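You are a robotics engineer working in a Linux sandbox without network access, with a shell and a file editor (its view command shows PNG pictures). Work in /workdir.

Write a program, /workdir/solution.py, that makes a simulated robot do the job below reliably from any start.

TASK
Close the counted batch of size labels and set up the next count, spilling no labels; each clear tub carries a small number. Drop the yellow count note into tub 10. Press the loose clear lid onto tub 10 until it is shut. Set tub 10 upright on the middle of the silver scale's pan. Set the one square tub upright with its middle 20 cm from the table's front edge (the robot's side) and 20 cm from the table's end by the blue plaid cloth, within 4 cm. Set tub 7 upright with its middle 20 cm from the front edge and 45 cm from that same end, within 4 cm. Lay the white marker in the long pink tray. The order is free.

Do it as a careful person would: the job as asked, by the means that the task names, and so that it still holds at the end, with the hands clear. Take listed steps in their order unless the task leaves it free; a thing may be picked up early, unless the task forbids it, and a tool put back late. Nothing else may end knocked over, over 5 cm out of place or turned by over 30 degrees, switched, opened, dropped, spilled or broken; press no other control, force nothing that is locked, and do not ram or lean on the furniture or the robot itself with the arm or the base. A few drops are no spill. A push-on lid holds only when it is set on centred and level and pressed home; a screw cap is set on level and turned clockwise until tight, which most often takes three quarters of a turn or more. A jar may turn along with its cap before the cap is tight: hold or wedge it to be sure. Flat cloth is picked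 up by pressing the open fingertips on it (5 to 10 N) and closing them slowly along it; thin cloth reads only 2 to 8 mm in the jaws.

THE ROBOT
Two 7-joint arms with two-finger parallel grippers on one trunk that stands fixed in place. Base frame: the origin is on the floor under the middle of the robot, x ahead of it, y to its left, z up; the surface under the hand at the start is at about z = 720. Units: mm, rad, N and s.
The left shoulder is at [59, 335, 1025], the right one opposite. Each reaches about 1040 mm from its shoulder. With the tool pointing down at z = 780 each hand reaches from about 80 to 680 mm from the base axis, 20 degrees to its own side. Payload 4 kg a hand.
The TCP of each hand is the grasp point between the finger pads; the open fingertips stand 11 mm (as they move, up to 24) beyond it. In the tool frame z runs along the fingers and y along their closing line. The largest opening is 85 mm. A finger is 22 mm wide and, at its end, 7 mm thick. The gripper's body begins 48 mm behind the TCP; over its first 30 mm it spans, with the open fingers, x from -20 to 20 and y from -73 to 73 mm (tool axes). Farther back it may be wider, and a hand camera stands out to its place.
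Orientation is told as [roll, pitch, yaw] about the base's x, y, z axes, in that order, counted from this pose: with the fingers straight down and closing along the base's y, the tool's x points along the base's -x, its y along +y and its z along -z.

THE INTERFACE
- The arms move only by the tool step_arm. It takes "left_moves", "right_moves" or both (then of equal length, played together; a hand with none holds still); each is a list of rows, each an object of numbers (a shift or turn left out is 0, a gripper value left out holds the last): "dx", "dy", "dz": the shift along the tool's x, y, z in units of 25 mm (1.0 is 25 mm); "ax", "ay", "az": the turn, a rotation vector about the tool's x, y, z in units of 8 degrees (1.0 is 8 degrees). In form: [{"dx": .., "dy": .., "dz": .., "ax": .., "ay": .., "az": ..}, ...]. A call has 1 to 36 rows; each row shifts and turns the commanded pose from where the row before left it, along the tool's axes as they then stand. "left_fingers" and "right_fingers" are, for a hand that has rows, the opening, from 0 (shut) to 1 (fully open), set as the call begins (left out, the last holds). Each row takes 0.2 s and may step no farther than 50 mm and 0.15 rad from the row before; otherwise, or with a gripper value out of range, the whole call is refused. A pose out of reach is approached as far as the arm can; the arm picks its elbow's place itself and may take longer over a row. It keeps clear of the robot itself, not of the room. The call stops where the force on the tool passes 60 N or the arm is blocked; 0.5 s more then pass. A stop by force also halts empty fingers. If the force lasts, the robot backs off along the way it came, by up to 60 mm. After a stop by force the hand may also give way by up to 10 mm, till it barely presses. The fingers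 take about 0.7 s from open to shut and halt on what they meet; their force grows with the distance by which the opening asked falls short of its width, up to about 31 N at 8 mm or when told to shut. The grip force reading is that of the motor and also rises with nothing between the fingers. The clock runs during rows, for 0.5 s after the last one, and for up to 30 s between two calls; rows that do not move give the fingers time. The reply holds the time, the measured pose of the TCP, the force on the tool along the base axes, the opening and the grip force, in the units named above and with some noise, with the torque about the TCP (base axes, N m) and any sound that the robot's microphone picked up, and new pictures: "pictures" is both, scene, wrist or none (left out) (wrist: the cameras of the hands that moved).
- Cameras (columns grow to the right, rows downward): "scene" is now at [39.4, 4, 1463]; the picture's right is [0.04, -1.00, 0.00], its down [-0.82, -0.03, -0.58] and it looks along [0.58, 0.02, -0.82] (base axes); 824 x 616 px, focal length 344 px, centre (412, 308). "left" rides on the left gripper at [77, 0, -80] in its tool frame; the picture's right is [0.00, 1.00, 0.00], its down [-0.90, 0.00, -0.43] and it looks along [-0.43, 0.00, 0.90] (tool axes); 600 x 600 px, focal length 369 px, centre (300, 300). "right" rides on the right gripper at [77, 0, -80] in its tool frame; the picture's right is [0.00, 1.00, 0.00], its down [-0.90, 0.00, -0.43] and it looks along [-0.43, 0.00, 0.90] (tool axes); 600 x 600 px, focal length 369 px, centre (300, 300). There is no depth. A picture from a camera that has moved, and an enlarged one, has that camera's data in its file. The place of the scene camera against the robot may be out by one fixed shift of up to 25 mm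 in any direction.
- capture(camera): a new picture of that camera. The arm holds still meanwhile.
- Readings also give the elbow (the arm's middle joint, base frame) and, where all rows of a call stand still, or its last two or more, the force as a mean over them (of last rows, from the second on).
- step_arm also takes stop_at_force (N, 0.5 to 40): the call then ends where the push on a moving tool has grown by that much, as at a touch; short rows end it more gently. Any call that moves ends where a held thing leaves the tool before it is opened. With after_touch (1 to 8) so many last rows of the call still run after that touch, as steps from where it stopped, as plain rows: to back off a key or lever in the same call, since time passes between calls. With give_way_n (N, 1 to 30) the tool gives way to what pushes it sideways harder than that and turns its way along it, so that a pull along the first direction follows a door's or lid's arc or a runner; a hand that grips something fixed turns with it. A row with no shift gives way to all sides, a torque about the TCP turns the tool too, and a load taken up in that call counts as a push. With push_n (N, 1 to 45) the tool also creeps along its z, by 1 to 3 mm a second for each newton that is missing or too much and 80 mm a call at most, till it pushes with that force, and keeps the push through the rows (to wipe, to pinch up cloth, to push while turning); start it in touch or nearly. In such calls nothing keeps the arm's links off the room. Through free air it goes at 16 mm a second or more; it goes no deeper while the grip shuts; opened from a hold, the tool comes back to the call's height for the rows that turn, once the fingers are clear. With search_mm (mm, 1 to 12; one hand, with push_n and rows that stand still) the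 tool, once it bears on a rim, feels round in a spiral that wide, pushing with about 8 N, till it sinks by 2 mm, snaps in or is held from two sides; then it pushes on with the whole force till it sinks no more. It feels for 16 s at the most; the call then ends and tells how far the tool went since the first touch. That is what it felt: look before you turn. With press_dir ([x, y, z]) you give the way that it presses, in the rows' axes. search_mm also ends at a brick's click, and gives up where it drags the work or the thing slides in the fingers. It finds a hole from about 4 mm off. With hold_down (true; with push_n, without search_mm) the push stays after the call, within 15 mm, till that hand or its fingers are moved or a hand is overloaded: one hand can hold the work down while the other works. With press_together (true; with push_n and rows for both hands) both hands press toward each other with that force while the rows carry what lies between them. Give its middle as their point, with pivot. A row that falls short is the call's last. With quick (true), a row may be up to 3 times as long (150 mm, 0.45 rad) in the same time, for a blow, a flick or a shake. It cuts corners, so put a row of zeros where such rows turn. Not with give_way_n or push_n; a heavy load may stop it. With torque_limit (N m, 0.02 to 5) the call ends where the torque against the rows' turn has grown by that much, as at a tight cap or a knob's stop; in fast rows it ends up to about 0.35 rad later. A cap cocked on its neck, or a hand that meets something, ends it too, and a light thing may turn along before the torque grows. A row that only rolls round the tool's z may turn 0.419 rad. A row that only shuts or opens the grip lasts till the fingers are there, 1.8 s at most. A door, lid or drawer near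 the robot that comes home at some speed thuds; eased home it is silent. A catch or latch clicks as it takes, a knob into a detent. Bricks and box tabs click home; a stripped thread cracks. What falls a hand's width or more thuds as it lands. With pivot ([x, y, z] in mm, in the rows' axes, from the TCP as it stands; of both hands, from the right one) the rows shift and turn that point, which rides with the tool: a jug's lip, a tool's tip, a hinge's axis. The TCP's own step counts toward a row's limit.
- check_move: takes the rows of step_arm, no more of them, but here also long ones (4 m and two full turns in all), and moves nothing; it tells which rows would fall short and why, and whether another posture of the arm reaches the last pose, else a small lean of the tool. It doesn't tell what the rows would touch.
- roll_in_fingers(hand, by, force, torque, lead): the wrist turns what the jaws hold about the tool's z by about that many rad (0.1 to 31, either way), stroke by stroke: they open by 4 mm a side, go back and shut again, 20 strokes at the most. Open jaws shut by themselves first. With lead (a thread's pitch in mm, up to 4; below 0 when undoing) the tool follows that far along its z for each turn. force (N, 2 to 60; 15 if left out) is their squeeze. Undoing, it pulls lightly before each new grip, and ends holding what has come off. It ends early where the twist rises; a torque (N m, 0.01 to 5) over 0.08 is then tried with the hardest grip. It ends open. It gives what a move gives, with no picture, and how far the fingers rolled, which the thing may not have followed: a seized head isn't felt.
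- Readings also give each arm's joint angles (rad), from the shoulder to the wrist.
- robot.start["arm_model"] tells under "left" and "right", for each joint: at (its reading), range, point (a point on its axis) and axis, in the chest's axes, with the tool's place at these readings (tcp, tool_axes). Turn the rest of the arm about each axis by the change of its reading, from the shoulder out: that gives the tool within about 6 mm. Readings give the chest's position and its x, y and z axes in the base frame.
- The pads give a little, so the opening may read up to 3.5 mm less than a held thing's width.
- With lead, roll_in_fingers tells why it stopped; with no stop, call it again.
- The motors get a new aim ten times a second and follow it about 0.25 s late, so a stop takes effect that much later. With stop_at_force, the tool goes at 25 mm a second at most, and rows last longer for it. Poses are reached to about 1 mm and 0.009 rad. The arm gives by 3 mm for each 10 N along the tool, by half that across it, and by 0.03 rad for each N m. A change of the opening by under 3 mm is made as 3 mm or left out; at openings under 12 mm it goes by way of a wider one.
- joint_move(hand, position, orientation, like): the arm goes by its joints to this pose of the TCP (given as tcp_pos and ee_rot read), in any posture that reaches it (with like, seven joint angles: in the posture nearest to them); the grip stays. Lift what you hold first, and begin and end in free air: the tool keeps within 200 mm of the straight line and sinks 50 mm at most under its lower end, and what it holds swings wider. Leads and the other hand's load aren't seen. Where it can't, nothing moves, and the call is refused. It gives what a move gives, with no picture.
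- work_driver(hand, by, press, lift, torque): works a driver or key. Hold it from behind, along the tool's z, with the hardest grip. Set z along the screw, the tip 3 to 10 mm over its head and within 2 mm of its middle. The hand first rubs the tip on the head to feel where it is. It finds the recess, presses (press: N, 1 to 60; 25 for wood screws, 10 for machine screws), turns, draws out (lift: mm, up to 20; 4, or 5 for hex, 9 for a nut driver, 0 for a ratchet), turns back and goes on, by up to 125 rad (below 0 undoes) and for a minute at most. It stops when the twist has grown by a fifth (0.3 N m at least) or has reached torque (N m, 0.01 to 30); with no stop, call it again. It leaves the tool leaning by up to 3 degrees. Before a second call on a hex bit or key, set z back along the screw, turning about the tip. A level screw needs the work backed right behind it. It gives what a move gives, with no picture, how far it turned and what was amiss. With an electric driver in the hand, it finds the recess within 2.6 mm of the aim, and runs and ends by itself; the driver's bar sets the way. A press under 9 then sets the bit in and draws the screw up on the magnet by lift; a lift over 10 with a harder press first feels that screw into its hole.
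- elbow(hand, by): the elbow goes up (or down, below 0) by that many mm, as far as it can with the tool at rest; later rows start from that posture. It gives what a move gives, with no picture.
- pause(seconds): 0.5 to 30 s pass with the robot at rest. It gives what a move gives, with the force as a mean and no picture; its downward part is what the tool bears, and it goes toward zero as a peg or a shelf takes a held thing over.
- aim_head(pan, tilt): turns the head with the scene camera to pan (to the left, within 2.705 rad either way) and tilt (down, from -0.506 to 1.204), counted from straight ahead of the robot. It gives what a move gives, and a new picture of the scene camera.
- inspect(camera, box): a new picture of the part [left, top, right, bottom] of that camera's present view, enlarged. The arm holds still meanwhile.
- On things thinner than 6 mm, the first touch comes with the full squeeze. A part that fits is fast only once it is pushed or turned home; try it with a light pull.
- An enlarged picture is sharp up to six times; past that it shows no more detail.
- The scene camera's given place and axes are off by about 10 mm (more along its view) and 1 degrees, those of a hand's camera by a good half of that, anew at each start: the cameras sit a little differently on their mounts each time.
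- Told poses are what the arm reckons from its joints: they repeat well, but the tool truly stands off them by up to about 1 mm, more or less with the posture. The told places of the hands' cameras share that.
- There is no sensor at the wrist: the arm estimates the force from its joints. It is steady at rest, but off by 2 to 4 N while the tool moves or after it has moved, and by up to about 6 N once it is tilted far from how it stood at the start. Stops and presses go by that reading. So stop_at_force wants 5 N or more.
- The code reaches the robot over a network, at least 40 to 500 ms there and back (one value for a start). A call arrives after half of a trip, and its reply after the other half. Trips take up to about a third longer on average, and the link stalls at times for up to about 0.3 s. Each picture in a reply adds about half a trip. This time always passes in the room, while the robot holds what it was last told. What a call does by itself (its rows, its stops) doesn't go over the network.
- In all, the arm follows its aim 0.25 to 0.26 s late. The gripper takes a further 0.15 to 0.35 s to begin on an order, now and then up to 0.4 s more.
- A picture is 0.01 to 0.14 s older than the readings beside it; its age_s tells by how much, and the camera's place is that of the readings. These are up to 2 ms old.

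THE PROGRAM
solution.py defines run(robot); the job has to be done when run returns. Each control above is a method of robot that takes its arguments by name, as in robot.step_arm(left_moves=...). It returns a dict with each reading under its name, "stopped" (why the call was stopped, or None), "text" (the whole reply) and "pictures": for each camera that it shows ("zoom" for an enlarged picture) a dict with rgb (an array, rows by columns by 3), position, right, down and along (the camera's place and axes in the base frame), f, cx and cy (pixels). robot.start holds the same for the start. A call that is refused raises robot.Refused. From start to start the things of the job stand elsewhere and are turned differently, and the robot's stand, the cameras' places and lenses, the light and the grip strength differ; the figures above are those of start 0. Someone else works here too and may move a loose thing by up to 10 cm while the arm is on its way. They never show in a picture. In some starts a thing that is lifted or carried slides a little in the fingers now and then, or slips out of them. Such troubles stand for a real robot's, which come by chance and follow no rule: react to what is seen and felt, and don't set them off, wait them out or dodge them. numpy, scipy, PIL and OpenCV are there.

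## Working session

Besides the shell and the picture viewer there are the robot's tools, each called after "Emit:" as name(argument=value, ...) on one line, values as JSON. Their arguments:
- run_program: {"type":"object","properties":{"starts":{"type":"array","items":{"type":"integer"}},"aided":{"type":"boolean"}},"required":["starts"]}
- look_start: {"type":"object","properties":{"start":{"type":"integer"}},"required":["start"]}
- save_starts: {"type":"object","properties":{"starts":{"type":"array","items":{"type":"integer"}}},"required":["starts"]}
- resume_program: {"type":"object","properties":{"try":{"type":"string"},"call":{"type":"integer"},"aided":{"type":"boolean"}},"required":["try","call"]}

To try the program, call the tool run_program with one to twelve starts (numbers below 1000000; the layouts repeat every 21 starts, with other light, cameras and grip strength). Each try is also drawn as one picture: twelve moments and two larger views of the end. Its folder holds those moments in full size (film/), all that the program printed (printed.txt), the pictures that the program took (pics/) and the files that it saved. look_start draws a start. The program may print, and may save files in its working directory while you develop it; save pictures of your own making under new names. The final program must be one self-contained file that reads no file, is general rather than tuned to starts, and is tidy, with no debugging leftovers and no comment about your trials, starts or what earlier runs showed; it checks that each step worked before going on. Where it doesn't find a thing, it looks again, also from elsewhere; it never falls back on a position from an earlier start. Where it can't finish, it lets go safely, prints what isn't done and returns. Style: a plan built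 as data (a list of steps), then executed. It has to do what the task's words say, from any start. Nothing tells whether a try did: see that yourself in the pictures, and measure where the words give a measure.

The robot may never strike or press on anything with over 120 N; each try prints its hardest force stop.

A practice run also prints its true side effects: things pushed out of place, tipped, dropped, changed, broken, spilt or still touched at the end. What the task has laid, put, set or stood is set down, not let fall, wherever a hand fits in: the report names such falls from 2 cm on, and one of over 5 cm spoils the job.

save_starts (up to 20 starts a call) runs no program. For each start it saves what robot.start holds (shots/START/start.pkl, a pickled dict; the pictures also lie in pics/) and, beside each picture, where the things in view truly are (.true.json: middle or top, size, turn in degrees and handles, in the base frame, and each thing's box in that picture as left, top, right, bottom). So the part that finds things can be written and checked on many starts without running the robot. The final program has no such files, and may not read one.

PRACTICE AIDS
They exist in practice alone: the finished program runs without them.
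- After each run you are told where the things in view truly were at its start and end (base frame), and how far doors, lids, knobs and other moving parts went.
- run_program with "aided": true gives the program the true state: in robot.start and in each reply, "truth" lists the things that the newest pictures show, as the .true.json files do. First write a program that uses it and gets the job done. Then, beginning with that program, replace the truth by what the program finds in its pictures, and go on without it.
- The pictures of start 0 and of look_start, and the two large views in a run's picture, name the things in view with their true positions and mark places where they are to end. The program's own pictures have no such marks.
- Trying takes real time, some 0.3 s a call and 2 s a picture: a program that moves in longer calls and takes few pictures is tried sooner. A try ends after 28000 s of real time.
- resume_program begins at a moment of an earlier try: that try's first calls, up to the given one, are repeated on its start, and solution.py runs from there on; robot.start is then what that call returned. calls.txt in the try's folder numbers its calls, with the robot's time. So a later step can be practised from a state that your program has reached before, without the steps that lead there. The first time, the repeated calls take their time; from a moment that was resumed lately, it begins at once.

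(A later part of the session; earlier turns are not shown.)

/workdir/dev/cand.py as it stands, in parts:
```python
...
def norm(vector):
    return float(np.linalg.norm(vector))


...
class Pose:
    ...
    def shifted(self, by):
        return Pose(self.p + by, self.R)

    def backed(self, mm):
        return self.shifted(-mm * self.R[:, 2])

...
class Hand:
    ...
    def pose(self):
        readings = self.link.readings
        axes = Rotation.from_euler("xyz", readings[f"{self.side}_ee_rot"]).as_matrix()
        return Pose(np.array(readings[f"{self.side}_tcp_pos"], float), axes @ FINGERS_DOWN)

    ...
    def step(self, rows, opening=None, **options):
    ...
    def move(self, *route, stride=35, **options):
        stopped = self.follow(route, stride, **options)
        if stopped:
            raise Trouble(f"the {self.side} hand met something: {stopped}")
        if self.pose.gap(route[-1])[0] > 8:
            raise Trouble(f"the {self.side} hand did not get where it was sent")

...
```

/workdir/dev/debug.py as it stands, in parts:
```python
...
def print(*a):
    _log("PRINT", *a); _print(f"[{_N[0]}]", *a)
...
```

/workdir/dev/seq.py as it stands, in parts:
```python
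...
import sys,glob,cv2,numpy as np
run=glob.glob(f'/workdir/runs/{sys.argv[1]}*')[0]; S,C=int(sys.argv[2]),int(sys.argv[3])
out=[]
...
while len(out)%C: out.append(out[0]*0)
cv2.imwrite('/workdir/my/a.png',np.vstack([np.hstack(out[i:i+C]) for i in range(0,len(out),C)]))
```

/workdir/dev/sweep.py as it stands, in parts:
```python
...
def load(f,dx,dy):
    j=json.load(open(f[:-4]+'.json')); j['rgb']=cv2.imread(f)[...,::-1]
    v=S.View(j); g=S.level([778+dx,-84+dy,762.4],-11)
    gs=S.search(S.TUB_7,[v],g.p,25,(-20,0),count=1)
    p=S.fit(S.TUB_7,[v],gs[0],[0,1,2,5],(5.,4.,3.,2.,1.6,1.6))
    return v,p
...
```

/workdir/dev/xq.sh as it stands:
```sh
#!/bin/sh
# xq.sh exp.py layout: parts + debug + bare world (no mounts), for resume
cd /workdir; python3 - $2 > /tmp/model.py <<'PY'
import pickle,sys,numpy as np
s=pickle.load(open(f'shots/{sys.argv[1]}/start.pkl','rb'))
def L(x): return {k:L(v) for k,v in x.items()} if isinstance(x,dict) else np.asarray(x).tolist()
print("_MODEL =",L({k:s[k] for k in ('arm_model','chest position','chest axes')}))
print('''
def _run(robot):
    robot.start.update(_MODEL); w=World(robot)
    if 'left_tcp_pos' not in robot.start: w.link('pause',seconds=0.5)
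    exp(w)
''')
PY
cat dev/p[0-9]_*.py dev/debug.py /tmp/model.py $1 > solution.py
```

```bash
cd /workdir && cat dev/debug.py; cat dev/xp.sh; cat > /tmp/e.py <<'E'
def exp(w):
    h=w.hands[0]; cap=lambda: w.link('capture',camera='left')
    drop=h.pose.shifted(-55*Z)
    cap()
    h.move(drop,stride=10,stop_at_force=8); cap()
    h.step([{}],18,pictures='wrist'); h.step([{}],pictures='wrist'); cap()
    w.link('pause',seconds=2); cap()
    w.link('pause',seconds=3); cap()
E
dev/xq.sh /tmp/e.py 0
```

```text
# ==== development only: log of calls and findings
import pickle, traceback, time as _time
np.set_printoptions(precision=1, suppress=True, linewidth=200)
_TN = {'the note':'count note','the lid':'tub lid','tub 10':'number 10 tub','tub 10 with its lid':'tub lid','tub 7':'number 7 tub','the square tub':'square number 8 tub','the scale':'kitchen scale','the tray':'long pink tray','the marker':'marker pen'}
_L = []; _V = []; _T = {}; _N = [0]; _W = []; _OUT = []
def _log(*a):
    _L.append(f"[{_N[0]}] " + " ".join(str(x) for x in a))
_print = print
def print(*a):
    _log("PRINT", *a); _print(f"[{_N[0]}]", *a)
_call = Link.__call__
def _logged(self, control, **k):
    o = _call(self, control, **k); _N[0] += 1
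    if o.get('truth') is not None:
        _T.clear(); _T.update({t['name']: t for t in o['truth']})
    side = k.get('hand') or k.get('camera') or ('left' if 'left_moves' in k else 'right')
    if control in ('step_arm', 'joint_move'):
        extra = [l[:160] for l in o['text'].split('\n') if not l.startswith(('left_','right_','chest','head','time_s','pictures','left joints','right joints'))]
        opt = {a: (round(b, 2) if isinstance(b, float) else b) for a, b in k.items() if a in ('stop_at_force','push_n', side+'_fingers')}
        _log(f"t{o['time_s']:.0f}", control[:5], side[0], len(k.get(side+'_moves', ())), opt or '', np.array(o[side+'_tcp_pos']), np.degrees(o[side+'_ee_rot']).round(), 'w', o[side+'_grip_width'], 'F', o[side+'_force'], extra or '')
    return o
Link.__call__ = _logged
_vinit = View.__init__
def _view(self, picture, mount=None, tool=None, opening=OPEN):
    _vinit(self, picture, mount, tool, opening); self.n = _N[0]
    if mount is not None and not any(v['picture'] is picture for v in _V):
        _V.append(dict(n=_N[0], picture=picture, mount=(mount.p, mount.R), tool=tool and (tool.p, tool.R), opening=opening, truth=dict(_T), fits=[]))
    self.rec = next((v for v in _V if v['picture'] is picture), None)
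View.__init__ = _view
def _err(shape, pose):
    t = _T.get(_TN.get(shape.name))
    if not t: return ''
    return f"ERR {pose.p[:2] - t['centre'][:2]} {wrap(pose.yaw - 90 - (t.get('yaw') or 0), 90):.1f} truez {t['centre'][2]} tilt {t.get('tilt')}"
_support = support
def support(shape, views, pose):
    r = _support(shape, views, pose)
    if len(views) == 1 and views[0].rec:
        _log('   fit', shape.name, pose.p, f"yaw {pose.yaw:.1f} tilt {pose.tilt:.1f} s {r[0]:.2f} v {r[1]:.2f}", _err(shape, pose) if r[0] > .5 else '')
        views[0].rec['fits'].append((shape.name, pose.p, pose.R, r))
    return r
_ls = least_squares
def least_squares(f, x, **k):
    r = _ls(f, x, **k)
    if k['f_scale'] < 1: _log('inliers', int(np.sum(np.all(abs(f(r.x).reshape(2, -1)) < 1.2, axis=0))), len(f(r.x)) // 2)
    return r
_read = read_number
def read_number(view, frame):
    r = _read(view, frame); _log('   number', r); view.rec['fits'].append(('sticker', frame.p, frame.R, r)); return r
_stock = World.take_stock
def _stocked(self):
    _W.append(self); r = _stock(self)
    for h in self.hands: _log('mount', h.side, h.mount.p, np.degrees(rotvec(h.mount.R)))
    _log('table', self.table.p, round(self.table.yaw, 2), self.side)
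    for s, p in self.where.items(): _log('survey', s.name, p.p, round(p.yaw, 1))
    return r
World.take_stock = _stocked
_perform = perform
def perform(world, step):
    _log('=====', step.words); return _perform(world, step)
_run = run
def run(robot):
    try:
        _run(robot)
    except Exception:
        print(traceback.format_exc())
    finally:
        open('log.txt', 'w').write("\n".join(_L) + "\n")
        pickle.dump(_V, open('views.pkl', 'wb'))
        _print('calls', _N[0], 'cpu', round(_time.process_time()))
def _differs(self, other):
    change = cv2.blur(bright(*cv2.split(self.rgb)) - bright(*cv2.split(other.rgb)), (3, 3))
    n = _T.get('count note'); t = _T.get('number 10 tub')
    _log('   change', np.sum(abs(change - np.median(change)) > 0.45), (t['centre'][:2], t['yaw']) if t else '', [int(c[2]) - 720 for c in n['own_corners']] if n else '')
    return _dif(self, other)
_dif = View.differs_from; View.differs_from = _differs
#!/bin/sh
# xp.sh exp.py start: parts + arm model literal + experiment (for resume)
cd /workdir; python3 - $2 > /tmp/model.py <<'PY'
import pickle,sys
s=pickle.load(open(f'shots/{sys.argv[1]}/start.pkl','rb'))
import numpy as np
def L(x): return {k:L(v) for k,v in x.items()} if isinstance(x,dict) else np.asarray(x).tolist()
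print("_MODEL =",L({k:s[k] for k in ('arm_model','chest position','chest axes')}))
print('''
np.set_printoptions(precision=1, suppress=True, linewidth=200)
def mkworld(robot):
    robot.start.update(_MODEL); w=World(robot); w.link('pause',seconds=0.5); return w
def show(w,side,tag,names=('number 10 tub','count note')):
    o=w.link('capture',camera=side); print(tag,[(t['name'][:9],t['centre'],t.get('yaw')) for t in o['truth'] if t['name'] in names])
''')
PY
cat dev/p[0-9]_*.py /tmp/model.py $1 > solution.py
```

Emit:
resume_program(try="107_start126000", call=103, aided=true)

```text
start 126000: the program ran to its end; ended at 277 s after 10 calls; force stops 0; side effects: none; picture: runs/108_start126000/film.png
truly, at the start (base frame, mm): count note middle [490.0, 260.0, 721.0], its own corners [[461.0, 273.0, 722.0], [476.0, 232.0, 722.0], [519.0, 247.0, 720.0], [504.0, 288.0, 720.0]], 100% lying open; number 10 tub middle [490.0, 40.0, 749.0], turned -90.0 degrees; kitchen scale pan top [438.0, -300.0, 738.0], turned -90.0 degrees; marker pen middle [684.0, 8.0, 727.0], turned -37.0 degrees; pen tray top [575.0, -299.0, 724.0], turned 92.0 degrees; number 7 tub middle [778.0, -84.0, 742.0], turned -101.0 degrees; square number 8 tub middle [700.0, 206.0, 756.0], turned -90.0 degrees; xxxl size label middle [650.0, 214.0, 729.0], its own corners [[659.0, 224.0, 730.0], [645.0, 227.0, 729.0], [641.0, 203.0, 728.0], [654.0, 201.0, 730.0]], 100% lying open; xxxl size label middle [642.0, 182.0, 728.0], its own corners [[648.0, 194.0, 730.0], [636.0, 193.0, 725.0], [635.0, 170.0, 726.0], [648.0, 170.0, 733.0]], 100% lying open; xxxl size label middle [647.0, 243.0, 727.0], its own corners [[653.0, 256.0, 725.0], [639.0, 254.0, 725.0], [642.0, 230.0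, 727.0], [656.0, 232.0, 728.0]], 100% lying open; xxxl size label middle [655.0, 236.0, 730.0], its own corners [[659.0, 222.0, 731.0], [668.0, 232.0, 733.0], [652.0, 249.0, 728.0], [642.0, 239.0, 728.0]], 100% lying open; xxxl size label middle [657.0, 208.0, 731.0], its own corners [[649.0, 197.0, 732.0], [643.0, 209.0, 732.0], [665.0, 219.0, 730.0], [671.0, 206.0, 730.0]], 100% lying open; xxl size label middle [651.0, 198.0, 727.0], its own corners [[653.0, 184.0, 726.0], [640.0, 190.0, 725.0], [649.0, 212.0, 728.0], [662.0, 206.0, 728.0]], 100% lying open; xxxl size label middle [648.0, 174.0, 729.0], its own corners [[644.0, 187.0, 727.0], [657.0, 185.0, 731.0], [653.0, 161.0, 731.0], [640.0, 163.0, 728.0]], 100% lying open; xxxl size label middle [661.0, 207.0, 732.0], its own corners [[648.0, 205.0, 733.0], [657.0, 194.0, 734.0], [675.0, 210.0, 730.0], [665.0, 221.0, 731.0]], 100% lying open; xxxl size label middle [649.0, 176.0, 728.0], its own corners [[659.0, 167.0, 730.0], [662.0, 181.0, 730.0], [640.0, 185.0, 725.0], [637.0, 172.0, 725.0]], 100% lying open
truly, at the end (base frame, mm): count note middle [496.0, 40.0, 742.0], its own corners [[478.0, 66.0, 743.0], [521.0, 58.0, 743.0], [513.0, 13.0, 740.0], [470.0, 21.0, 740.0]], 100% lying open; number 10 tub middle [490.0, 40.0, 749.0], turned -90.0 degrees; kitchen scale pan top [438.0, -300.0, 738.0], turned -90.0 degrees; marker pen middle [574.0, -298.0, 731.0], turned 2.0 degrees; pen tray top [573.0, -299.0, 724.0], turned 92.0 degrees; number 7 tub middle [778.0, -84.0, 742.0], turned -101.0 degrees; square number 8 tub middle [700.0, 206.0, 756.0], turned -90.0 degrees; tub lid middle [450.0, -120.0, 723.0], turned -90.0 degrees; tape tag middle [633.0, -40.0, 721.0], turned -72.0 degrees; xxxl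 size label middle [642.0, 182.0, 728.0], its own corners [[648.0, 194.0, 730.0], [636.0, 193.0, 725.0], [635.0, 170.0, 726.0], [648.0, 170.0, 733.0]], 100% lying open; xxxl size label middle [648.0, 174.0, 729.0], its own corners [[644.0, 187.0, 727.0], [657.0, 185.0, 731.0], [653.0, 161.0, 731.0], [640.0, 163.0, 728.0]], 100% lying open; xxxl size label middle [656.0, 165.0, 727.0], its own corners [[665.0, 175.0, 728.0], [652.0, 178.0, 726.0], [647.0, 155.0, 726.0], [660.0, 152.0, 727.0]], 100% lying open; xxxl size label middle [669.0, 157.0, 730.0], its own corners [[680.0, 166.0, 730.0], [682.0, 153.0, 730.0], [659.0, 148.0, 729.0], [656.0, 162.0, 731.0]], 100% lying open; stray blank label middle [702.0, -8.0, 721.0], its own corners [[690.0, -15.0, 721.0], [702.0, -22.0, 721.0], [714.0, 0.0, 721.0], [701.0, 6.0, 721.0]], 100% lying open; xxl size label middle [677.0, 159.0, 727.0], its own corners [[665.0, 153.0, 727.0], [677.0, 145.0, 725.0], [690.0, 165.0, 728.0], [678.0, 173.0, 729.0]], 100% lying open; xxxl size label middle [671.0, 175.0, 730.0], its own corners [[680.0, 186.0, 729.0], [685.0, 173.0, 729.0], [663.0, 164.0, 732.0], [658.0, 178.0, 731.0]], 100% lying open
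truly, parts that move: kitchen scale tare button slides from 0 (shut) to 2 (open) mm: -0 at the start, -0 to -0 on the way, -0 at the end
calls 10 cpu 1
```

```bash
cd /workdir && cat runs/108*/log.txt; ls runs/108*/pics | grep png; cat > dev/all.py <<'E'
# all.py run size cols [glob]: all program pictures side by side
import sys,glob,cv2,numpy as np
run=glob.glob(f'/workdir/runs/{sys.argv[1]}*')[0]; S,C=int(sys.argv[2]),int(sys.argv[3])
out=[]
for f in sorted(glob.glob(f'{run}/pics/*{sys.argv[4] if len(sys.argv)>4 else ""}.png')):
    if f.split('/')[-1][:3]=='000': continue
    im=cv2.resize(cv2.imread(f),(S,S),interpolation=cv2.INTER_AREA); im=(255*(im/255.)**0.7).astype('u1'); cv2.putText(im,f.split('/')[-1][:5],(3,14),0,.5,(0,255,255),1); out.append(im)
while len(out)%C: out.append(out[0]*0)
cv2.imwrite('/workdir/my/a.png',np.vstack([np.hstack(out[i:i+C]) for i in range(0,len(out),C)]))
E
python3 dev/all.py 108 480 4
```

```text
[2] t263 step_ l 6 {'stop_at_force': 8} [467.7  39.1 787.5] [-39.   0.  90.] w 1.2 F [1.0, -0.5, 1.4] 
[4] t265 step_ l 1 {'left_fingers': 0.21} [467.6  39.2 787.7] [-39.   0.  90.] w 18.4 F [0.5, -1.0, 1.1] 
[5] t267 step_ l 1  [467.6  39.2 787.6] [-39.   0.  90.] w 18.4 F [0.5, -1.0, 1.1] 
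131_left.png
133_left.png
134_left.png
135_left.png
136_left.png
139_left.png
141_left.png
```

View /workdir/my/a.png

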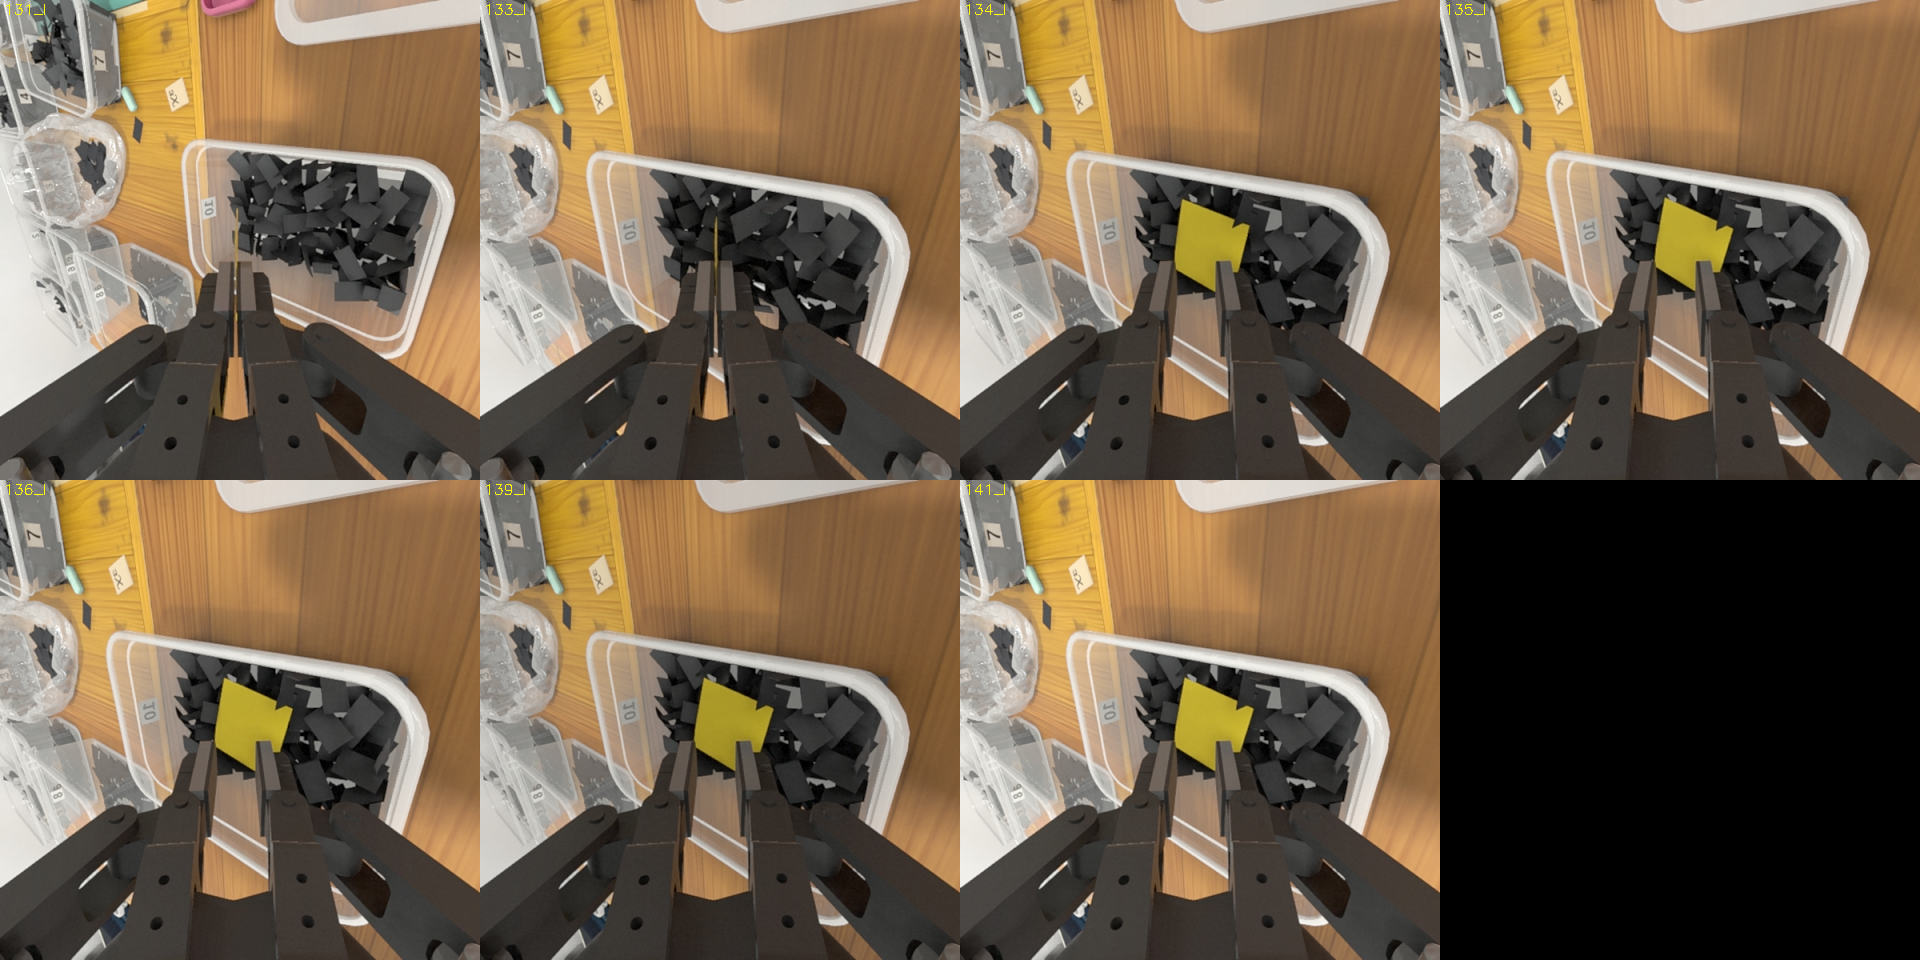

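```bash
cd /workdir && cat > /tmp/e.py <<'E'
def exp(w):
    h=w.hands[0]; cap=lambda: w.link('capture',camera='left')
    cap()
    print(h.pose.p)
    w.link('pause',seconds=2); cap()
    w.link('pause',seconds=4); cap()
    h.move(h.pose.backed(60),stride=10); cap()
E
dev/xq.sh /tmp/e.py 0
```

```text
(no output)
```

Emit:
resume_program(try="107_start126000", call=106)

```text
start 126000: the program ran to its end; ended at 279 s after 7 calls; force stops 0; side effects: none; picture: runs/109_start126000/film.png
truly, at the start (base frame, mm): count note middle [490.0, 260.0, 721.0], its own corners [[461.0, 273.0, 722.0], [476.0, 232.0, 722.0], [519.0, 247.0, 720.0], [504.0, 288.0, 720.0]], 100% lying open; number 10 tub middle [490.0, 40.0, 749.0], turned -90.0 degrees; kitchen scale pan top [438.0, -300.0, 738.0], turned -90.0 degrees; marker pen middle [684.0, 8.0, 727.0], turned -37.0 degrees; pen tray top [575.0, -299.0, 724.0], turned 92.0 degrees; number 7 tub middle [778.0, -84.0, 742.0], turned -101.0 degrees; square number 8 tub middle [700.0, 206.0, 756.0], turned -90.0 degrees; xxxl size label middle [650.0, 214.0, 729.0], its own corners [[659.0, 224.0, 730.0], [645.0, 227.0, 729.0], [641.0, 203.0, 728.0], [654.0, 201.0, 730.0]], 100% lying open; xxxl size label middle [642.0, 182.0, 728.0], its own corners [[648.0, 194.0, 730.0], [636.0, 193.0, 725.0], [635.0, 170.0, 726.0], [648.0, 170.0, 733.0]], 100% lying open; xxxl size label middle [647.0, 243.0, 727.0], its own corners [[653.0, 256.0, 725.0], [639.0, 254.0, 725.0], [642.0, 230.0, 727.0], [656.0, 232.0, 728.0]], 100% lying open; xxxl size label middle [655.0, 236.0, 730.0], its own corners [[659.0, 222.0, 731.0], [668.0, 232.0, 733.0], [652.0, 249.0, 728.0], [642.0, 239.0, 728.0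]], 100% lying open; xxxl size label middle [657.0, 208.0, 731.0], its own corners [[649.0, 197.0, 732.0], [643.0, 209.0, 732.0], [665.0, 219.0, 730.0], [671.0, 206.0, 730.0]], 100% lying open; xxl size label middle [651.0, 198.0, 727.0], its own corners [[653.0, 184.0, 726.0], [640.0, 190.0, 725.0], [649.0, 212.0, 728.0], [662.0, 206.0, 728.0]], 100% lying open; xxxl size label middle [648.0, 174.0, 729.0], its own corners [[644.0, 187.0, 727.0], [657.0, 185.0, 731.0], [653.0, 161.0, 731.0], [640.0, 163.0, 728.0]], 100% lying open; xxxl size label middle [661.0, 207.0, 732.0], its own corners [[648.0, 205.0, 733.0], [657.0, 194.0, 734.0], [675.0, 210.0, 730.0], [665.0, 221.0, 731.0]], 100% lying open; xxxl size label middle [649.0, 176.0, 728.0], its own corners [[659.0, 167.0, 730.0], [662.0, 181.0, 730.0], [640.0, 185.0, 725.0], [637.0, 172.0, 725.0]], 100% lying open
truly, at the end (base frame, mm): count note middle [536.0, 49.0, 735.0], its own corners [[507.0, 58.0, 744.0], [539.0, 79.0, 724.0], [564.0, 40.0, 724.0], [532.0, 19.0, 744.0]], 100% lying open; number 10 tub middle [516.0, 45.0, 749.0], turned -88.0 degrees; kitchen scale pan top [438.0, -300.0, 738.0], turned -90.0 degrees; marker pen middle [574.0, -298.0, 731.0], turned 2.0 degrees; pen tray top [573.0, -299.0, 724.0], turned 92.0 degrees; number 7 tub middle [778.0, -84.0, 742.0], turned -101.0 degrees; square number 8 tub middle [700.0, 206.0, 756.0], turned -90.0 degrees; tub lid middle [450.0, -120.0, 723.0], turned -90.0 degrees; tape tag middle [633.0, -40.0, 721.0], turned -72.0 degrees; xxxl size label middle [642.0, 182.0, 728.0], its own corners [[648.0, 194.0, 730.0], [636.0, 193.0, 725.0], [635.0, 170.0, 726.0], [648.0, 170.0, 733.0]], 100% lying open; xxxl size label middle [648.0, 174.0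, 729.0], its own corners [[644.0, 187.0, 727.0], [657.0, 185.0, 731.0], [653.0, 161.0, 731.0], [640.0, 163.0, 728.0]], 100% lying open; xxxl size label middle [656.0, 165.0, 727.0], its own corners [[665.0, 175.0, 728.0], [652.0, 178.0, 726.0], [647.0, 155.0, 726.0], [660.0, 152.0, 727.0]], 100% lying open; xxxl size label middle [669.0, 157.0, 730.0], its own corners [[680.0, 166.0, 730.0], [682.0, 153.0, 730.0], [659.0, 148.0, 729.0], [656.0, 162.0, 731.0]], 100% lying open; xxl size label middle [651.0, 198.0, 727.0], its own corners [[653.0, 184.0, 726.0], [640.0, 190.0, 725.0], [649.0, 212.0, 728.0], [662.0, 206.0, 728.0]], 100% lying open; xxl size label middle [677.0, 159.0, 727.0], its own corners [[665.0, 153.0, 727.0], [677.0, 145.0, 725.0], [690.0, 165.0, 728.0], [678.0, 173.0, 729.0]], 100% lying open; xxxl size label middle [671.0, 175.0, 730.0], its own corners [[680.0, 186.0, 729.0], [685.0, 173.0, 729.0], [663.0, 164.0, 732.0], [658.0, 178.0, 731.0]], 100% lying open
[1] [466.8  40.2 786.9]
calls 7 cpu 1
```

```bash
cd /workdir && python3 dev/all.py 109 480 4
```

```text
(no output)
```

View /workdir/my/a.png

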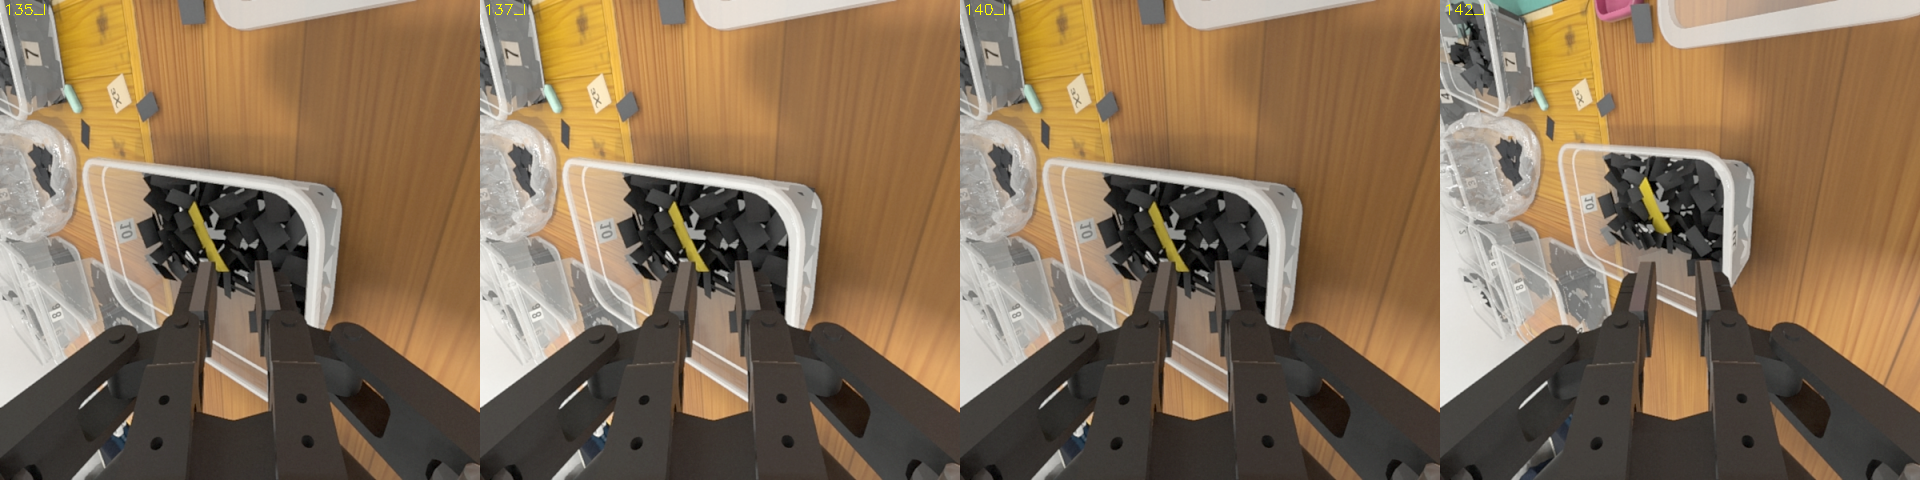

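```bash
cd /workdir && cat > /tmp/e.py <<'E'
def exp(w):
    h=w.hands[0]; cap=lambda: w.link('capture',camera='left')
    def st(tag):
        n=_T.get('count note'); t=_T.get('number 10 tub')
        print(tag,t and (t['centre'],t['yaw']), n and np.array(n['own_corners']).round().tolist())
    cap(); st('held')
    h.step([{}],18,pictures='wrist'); st('open'); h.step([{}],pictures='wrist'); st('open')
    w.link('pause',seconds=2); cap(); st('2')
E
dev/xq.sh /tmp/e.py 0
```

```text
(no output)
```

Emit:
resume_program(try="107_start126000", call=104, aided=true)

```text
start 126000: the program ran to its end; ended at 270 s after 5 calls; force stops 0; side effects: none; picture: runs/110_start126000/film.png
truly, at the start (base frame, mm): count note middle [490.0, 260.0, 721.0], its own corners [[461.0, 273.0, 722.0], [476.0, 232.0, 722.0], [519.0, 247.0, 720.0], [504.0, 288.0, 720.0]], 100% lying open; number 10 tub middle [490.0, 40.0, 749.0], turned -90.0 degrees; kitchen scale pan top [438.0, -300.0, 738.0], turned -90.0 degrees; marker pen middle [684.0, 8.0, 727.0], turned -37.0 degrees; pen tray top [575.0, -299.0, 724.0], turned 92.0 degrees; number 7 tub middle [778.0, -84.0, 742.0], turned -101.0 degrees; square number 8 tub middle [700.0, 206.0, 756.0], turned -90.0 degrees; xxxl size label middle [650.0, 214.0, 729.0], its own corners [[659.0, 224.0, 730.0], [645.0, 227.0, 729.0], [641.0, 203.0, 728.0], [654.0, 201.0, 730.0]], 100% lying open; xxxl size label middle [642.0, 182.0, 728.0], its own corners [[648.0, 194.0, 730.0], [636.0, 193.0, 725.0], [635.0, 170.0, 726.0], [648.0, 170.0, 733.0]], 100% lying open; xxxl size label middle [647.0, 243.0, 727.0], its own corners [[653.0, 256.0, 725.0], [639.0, 254.0, 725.0], [642.0, 230.0, 727.0],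 [656.0, 232.0, 728.0]], 100% lying open; xxxl size label middle [655.0, 236.0, 730.0], its own corners [[659.0, 222.0, 731.0], [668.0, 232.0, 733.0], [652.0, 249.0, 728.0], [642.0, 239.0, 728.0]], 100% lying open; xxxl size label middle [657.0, 208.0, 731.0], its own corners [[649.0, 197.0, 732.0], [643.0, 209.0, 732.0], [665.0, 219.0, 730.0], [671.0, 206.0, 730.0]], 100% lying open; xxl size label middle [651.0, 198.0, 727.0], its own corners [[653.0, 184.0, 726.0], [640.0, 190.0, 725.0], [649.0, 212.0, 728.0], [662.0, 206.0, 728.0]], 100% lying open; xxxl size label middle [648.0, 174.0, 729.0], its own corners [[644.0, 187.0, 727.0], [657.0, 185.0, 731.0], [653.0, 161.0, 731.0], [640.0, 163.0, 728.0]], 100% lying open; xxxl size label middle [661.0, 207.0, 732.0], its own corners [[648.0, 205.0, 733.0], [657.0, 194.0, 734.0], [675.0, 210.0, 730.0], [665.0, 221.0, 731.0]], 100% lying open; xxxl size label middle [649.0, 176.0, 728.0], its own corners [[659.0, 167.0, 730.0], [662.0, 181.0, 730.0], [640.0, 185.0, 725.0], [637.0, 172.0, 725.0]], 100% lying open
truly, at the end (base frame, mm): count note middle [528.0, 48.0, 738.0], its own corners [[501.0, 59.0, 752.0], [531.0, 76.0, 724.0], [554.0, 36.0, 724.0], [524.0, 19.0, 751.0]], 92% lying open; number 10 tub middle [514.0, 43.0, 749.0], turned -89.0 degrees; kitchen scale pan top [438.0, -300.0, 738.0], turned -90.0 degrees; marker pen middle [574.0, -298.0, 731.0], turned 2.0 degrees; pen tray top [573.0, -299.0, 724.0], turned 92.0 degrees; number 7 tub middle [778.0, -84.0, 742.0], turned -101.0 degrees; square number 8 tub middle [700.0, 206.0, 756.0], turned -90.0 degrees; tub lid middle [450.0, -120.0, 723.0], turned -90.0 degrees; tape tag middle [633.0, -40.0, 721.0], turned -72.0 degrees; xxxl size label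 middle [642.0, 182.0, 728.0], its own corners [[648.0, 194.0, 730.0], [636.0, 193.0, 725.0], [635.0, 170.0, 726.0], [648.0, 170.0, 733.0]], 100% lying open; xxxl size label middle [648.0, 174.0, 729.0], its own corners [[644.0, 187.0, 727.0], [657.0, 185.0, 731.0], [653.0, 161.0, 731.0], [640.0, 163.0, 728.0]], 100% lying open; xxxl size label middle [656.0, 165.0, 727.0], its own corners [[665.0, 175.0, 728.0], [652.0, 178.0, 726.0], [647.0, 155.0, 726.0], [660.0, 152.0, 727.0]], 100% lying open; xxxl size label middle [669.0, 157.0, 730.0], its own corners [[680.0, 166.0, 730.0], [682.0, 153.0, 730.0], [659.0, 148.0, 729.0], [656.0, 162.0, 731.0]], 100% lying open; xxl size label middle [677.0, 159.0, 727.0], its own corners [[665.0, 153.0, 727.0], [677.0, 145.0, 725.0], [690.0, 165.0, 728.0], [678.0, 173.0, 729.0]], 100% lying open; stray blank label middle [702.0, -8.0, 721.0], its own corners [[690.0, -15.0, 721.0], [702.0, -22.0, 721.0], [714.0, 0.0, 721.0], [701.0, 6.0, 721.0]], 100% lying open; xxxl size label middle [671.0, 175.0, 730.0], its own corners [[680.0, 186.0, 729.0], [685.0, 173.0, 729.0], [663.0, 164.0, 732.0], [658.0, 178.0, 731.0]], 100% lying open
[1] held ([490.0, 40.0, 749.0], -90.0) [[476.0, 64.0, 774.0], [503.0, 64.0, 739.0], [504.0, 18.0, 740.0], [477.0, 18.0, 774.0]]
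[2] open ([514.0, 43.0, 749.0], -89.0) [[500.0, 59.0, 752.0], [530.0, 75.0, 724.0], [552.0, 35.0, 724.0], [523.0, 19.0, 752.0]]
[3] open ([514.0, 43.0, 749.0], -89.0) [[501.0, 59.0, 752.0], [532.0, 75.0, 724.0], [553.0, 35.0, 724.0], [523.0, 19.0, 752.0]]
[5] 2 ([514.0, 43.0, 749.0], -89.0) [[501.0, 59.0, 752.0], [531.0, 76.0, 724.0], [554.0, 36.0, 724.0], [524.0, 19.0, 751.0]]
calls 5 cpu 1
```

```bash
cd /workdir && python3 dev/all.py 110 480 4
```

```text
(no output)
```

View /workdir/my/a.png

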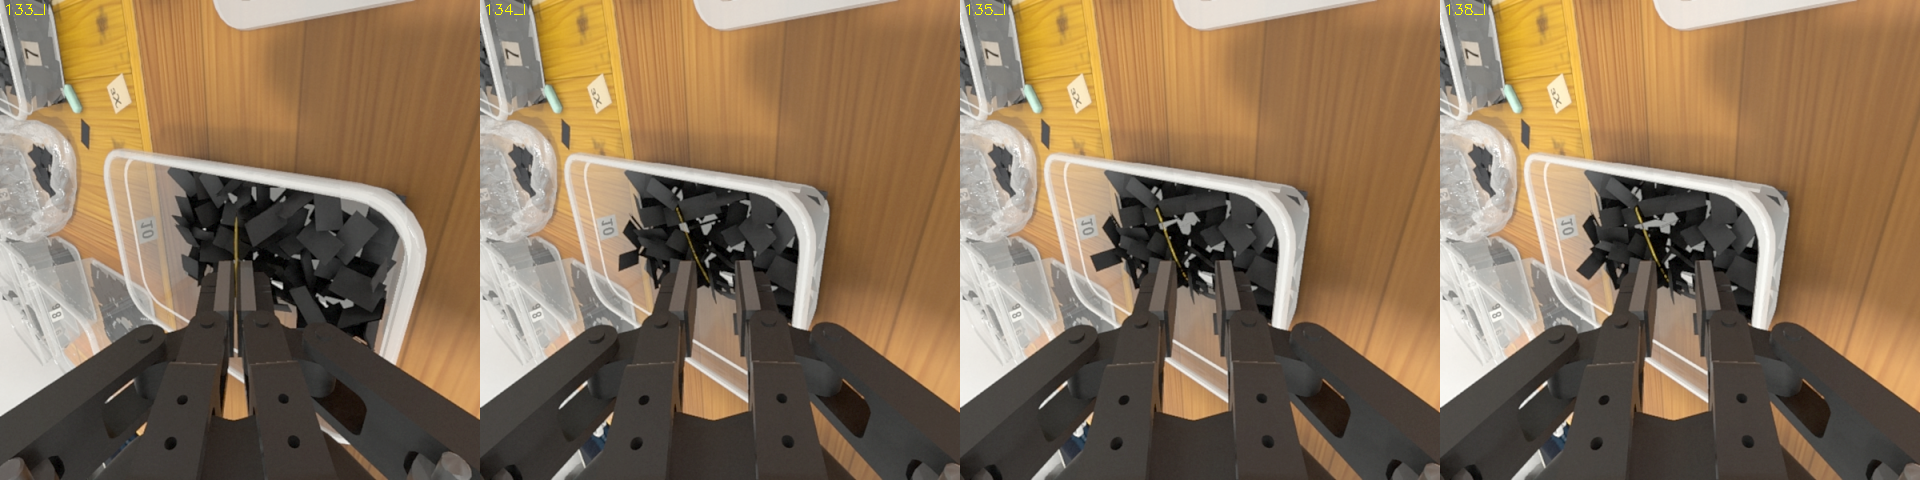

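```bash
cd /workdir && cat dev/xfast.py; cat dev/xf.sh; echo ======; cat dev/heap2.py; ls runs | cut -d_ -f1 | sort -n | uniq -c | awk '{printf "%s:%s ",$2,$1}'; sed -n '/^def gripper_parts/,/^class View/p' solution.py; sed -n '/^def tips_at/,/^class Kin/p' solution.py; nproc
```

```text
# aided shortcuts: the note into the hand by truth
np.set_printoptions(precision=1, suppress=True, linewidth=200)
_O=[]
def out(*a): _O.append(' '.join(str(x) for x in a))
def truth_of(w,name):
    return next((t for t in w.link.readings['truth'] if t['name']==name),None)
def tubpose(w):
    t=truth_of(w,'number 10 tub'); return t and level((*t['centre'][:2],776.5),t['yaw']-90)
def notepose(w):
    n=truth_of(w,'count note'); c=np.array(n['own_corners']); return level((*c.mean(0)[:2],721),bearing(c[1]-c[0]))
def fast_world(robot):
    w=World(robot); s=truth_of(w,'count note')['centre']
    w.table=level((s[0]-210,s[1]+240,720),0); w.side=1
    w.where[TUB_10]=tubpose(w); w.where[NOTE]=notepose(w)
    q=truth_of(w,'square number 8 tub'); w.where[SQUARE_TUB]=level((*q['centre'][:2],791),0)
    def locate(shape,hand=None):
        if shape is NOTE:
            h=w.use(hand); h.rise()
            w.link('capture',camera='left')
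            if not truth_of(w,'count note'): w.link('capture',camera='scene')
            if truth_of(w,'count note'): w.where[NOTE]=notepose(w)
        return w.where[shape]
    w.locate=locate; w.confirm=lambda shape,hand: w.where[shape]
    globals()['fit']=lambda shape,views,pose,*a: pose
    w.hands[1].swing(w.hands[1].rest)
    return w
def see(w):
    w.link('capture',camera='left'); t=tubpose(w)
    if t is None: w.link('capture',camera='scene'); t=tubpose(w)
    n=truth_of(w,'count note')
    return t,(None if n is None or t is None else t.inverse().apply(n['own_corners'])+[0,0,56.5])
def fmt(c): return '-' if c is None else ' '.join('%d,%d,%d'%tuple(np.round(p)) for p in c)
def hide(w):
    h=w.hands[0]; h.rise(); h.swing(Pose(np.array([200,700,1040.]),down(90))); w.link('aim_head',pan=2.6,tilt=-0.5)
def finish():
    open('x.txt','w').write('\n'.join(_O)+'\n')
def run(robot):
    import traceback
    try:
        w=fast_world(robot); h=w.hands[0]; take_note(w,h)
        h.move(way_to_drop(h,w.where[TUB_10])[1],stride=25)
        t,_=see(w); trial(w,h,t); hide(w)
    except Exception: out(traceback.format_exc()); print('EXC')
    finally: finish()

def held(w,h):
    w.link('capture',camera='left'); n=truth_of(w,'count note')
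    c=h.pose.inverse().apply(n['own_corners'])-TIP*Z if n else None
    out('held',fmt(c)); return c
def wall_pose(tub,side,flip,z_low,gap,lean,hang=39.0):
    o=heading(90*side); half=(TUB_10.length,TUB_10.width)[side%2]/2-3
    axes=turn(np.cross(Z,o),lean)@down(90*side+flip)
    low=(half-4-(56.5-z_low)*0.2126-gap)*o+(z_low-56.5)*Z
    return tub@tips_at(low-hang*axes[:,2],axes)
def pick(h,tub,sides,make):
    ways=[([h.pose]+make(s,f),s,f) for s in sides for f in (90,-90)]
    ways.sort(key=lambda way: way[0][0].gap(way[0][1])[1])
    return max(ways,key=lambda way: min(h.arm.margin(way[0]),0.25))
def st(w,tag,tub,side):
    t,c=see(w)
    if t is None: out(' ',tag,'GONE'); return None
    k=wrap(t.yaw-tub.yaw); R=turn(Z,-90*side+(180 if abs(k)>90 else 0))
    out(' ',tag,'t%.0f'%w.link.readings['time_s'],(tub.inverse()@t).p[:2]@turn(Z,90*side)[:2,:2],round(wrap(k,180)),fmt(None if c is None else c@R.T)); return t
def wake(w,h,tub,side,n=4):
    """fingers inside; nudge the tub to and fro; drift along the note's normal and turn for each nudge"""
    t=see(w)[0]; R=down(t.yaw+wrap(h.pose.facing-t.yaw,90)); ev=[]
    h.move(tips_at(at_height(t.p,800),R),stride=15); h.grip(0); h.move(tips_at(at_height(t.p,765),R),stride=10)
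    across=(side+1)%2; yaw=tub.yaw
    for k in range(n):
        t=see(w)[0]; yaw+=wrap(t.yaw-yaw,180); e=heading(yaw+90*across); o=heading(yaw+90*side)
        reach=(75,49)[across]-2.5-(11 if abs(R[:,0]@e)>.7 else 10)
        h.move(tips_at(at_height(t.p+(-1)**k*e*(reach+12),765),R),stride=10)
        t1=see(w)[0]
        if t1 is None: ev.append('GONE'); break
        h.move(tips_at(at_height(t1.p,765),R),stride=15); w.link('pause',seconds=2)
        t2=see(w)[0]; ev.append('%.0f/%.0f'%((t1.p-t.p)@o,abs((t1.p-t.p)@e)))
        if t2 is None: ev.append('GONE'); break
        if norm(t2.p-t1.p)>1.5: ev.append('SELF(%.0f,%.0f)'%((t2.p-t1.p)@o,(t2.p-t1.p)@e))
    out('  drift',' '.join(ev)); st(w,'end',tub,side)
#!/bin/sh
cd /workdir; cat dev/p[0-9]_*.py dev/xfast.py "$@" > solution.py
======
# heap2.py prefix: the overhead views of tub 7 in each try, warped to the tub
import sys,glob,json,cv2,numpy as np
sys.path.insert(0,'/workdir/dev')
import cand as S
from tops import DX,DY
from multiprocessing import Pool
us=np.arange(-82,82,1/3); vs=np.arange(-56,56,1/3)
def one(run):
    n=int(run.split('start')[1])%21; T=[]
    gs=[S.level([778+DX[n],-84+DY[n],762.4],-11),S.level([480+DX[n],50+DY[n],762.4],-11)]
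    for f in sorted(glob.glob(run+'/pics/*.png')):
        if 'zoom' in f or 'scene' in f: continue
        j=json.load(open(f[:-4]+'.json'))
        for g in gs[:1] if len(glob.glob(run+'/pics/*.png'))<60 else gs:
            d=np.array(j['position'])-g.p
            if abs(np.linalg.norm(d)-230)>14 or np.hypot(*d[:2])>110: continue
            j['rgb']=cv2.imread(f)[...,::-1]; v=S.View(j)
            if np.linalg.norm(v.pixels(g.p)-[300,225])>30: continue
            ps=[S.fit(S.TUB_7,[v],q,[0,1,2,5],(5.,4.,3.,2.,1.6,1.6)) for q in S.search(S.TUB_7,[v],g.p,25,(-20,-2),count=1)]
            if not ps or S.support(S.TUB_7,[v],ps[0])[0]<0.7: continue
            im=np.nan_to_num(np.stack([v.sample(c,ps[0].apply(S.grid(us,vs,-14))) for c in (lambda r,g,b:b,lambda r,g,b:g,lambda r,g,b:r)],-1))
            im=(np.clip(im/np.median(im)*.42,0,1)**.8*255).astype('u1').transpose(1,0,2)[::-1].copy()
            cv2.putText(im,run.split('start')[1]+' '+f.split('/')[-1][:5],(3,14),0,.5,(0,0,255),2); T.append(im)
    return T
if __name__=='__main__':
    R=Pool(4).map(one,sorted(glob.glob(f'/workdir/runs/{sys.argv[1]}*')))
    print([len(T) for T in R])
    T=[t for T in R if T for t in (T[0],T[-1])]
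    while len(T)%4: T.append(T[0]*0)
    cv2.imwrite('/workdir/my/a.png',np.vstack([np.hstack(T[i:i+4]) for i in range(0,len(T),4)]))
003:1 004:1 005:1 006:1 007:1 008:1 009:1 010:1 011:1 012:6 013:1 014:1 015:2 016:1 017:1 018:1 019:1 020:1 021:3 022:1 023:1 024:1 025:1 026:1 027:1 028:1 029:1 030:1 031:1 032:1 033:6 034:12 035:5 036:1 037:6 038:1 039:1 040:1 041:4 042:4 043:1 044:1 045:1 046:1 047:1 048:1 049:1 050:6 051:1 052:1 053:1 054:1 055:1 056:1 057:1 058:1 059:6 060:6 061:6 062:1 063:1 064:1 065:1 066:1 067:1 068:4 069:1 070:6 071:1 072:1 073:1 074:1 075:1 076:1 077:1 078:1 079:1 080:6 081:1 082:1 083:1 084:1 085:1 086:1 087:6 088:6 089:6 090:1 091:1 092:1 093:1 094:1 095:6 096:1 097:1 098:1 099:1 100:1 101:6 102:1 103:6 104:6 105:6 106:6 107:6 108:1 109:1 110:1 def gripper_parts(opening):
    """Corner points, in the tool frame, of convex parts that enclose the fingers."""
    half = opening / 2
    tip = math.sqrt(57.5 ** 2 - (half - 5.5) ** 2) - 33
    finger = [(11, half, tip), (11, half + 8, tip), (11, half, tip - 38), (11, half + 17, tip - 38)]
    links = [(18, half, tip - 38), (18, half + 28, tip - 38), (20, 0, -55), (20, 70, -55)]
    return [np.array([(sx * x, sy * y, z) for x, y, z in part for sx in (-1, 1)])
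            for part in (finger, links) for sy in (-1, 1)]


class View:
def tips_at(point, axes):
    """The tool pose that has its fingertips at this point."""
    return Pose(np.asarray(point, float) - TIP * axes[:, 2], axes)


# ---------------------------------------------------------------- the arms

class Kinematics:
2
```

```bash
cd /workdir && cat > dev/drops.py <<'E'
import sys,glob,json,cv2,numpy as np
out=[]
for run in sorted(r for p in sys.argv[1:] for r in glob.glob(f'/workdir/runs/{p}*')):
    fs=sorted(glob.glob(run+'/pics/*_left.png')); P=[np.array(json.load(open(f[:-4]+'.json'))['position']) for f in fs]
    k=next((i for i in range(1,len(fs)-2) if np.linalg.norm(P[i]-P[i+1])<1.5 and np.linalg.norm(P[i]-P[i+2])<1.5),None)
    if k is None: continue
    im=cv2.imread(fs[k])[150:500,20:580]; im=cv2.resize(im,(330,206),interpolation=cv2.INTER_AREA); im=(255*(im/255.)**0.7).astype('u1')
    cv2.putText(im,run.split('/')[-1].replace('start',''),(3,14),0,.5,(0,0,255),2); out.append(im)
while len(out)%6: out.append(out[0]*0)
cv2.imwrite('/workdir/my/a.png',np.vstack([np.hstack(out[i:i+6]) for i in range(0,len(out),6)])); print(len(out))
E
python3 dev/drops.py 095 101 103 104 106 107
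```

```text
30
```

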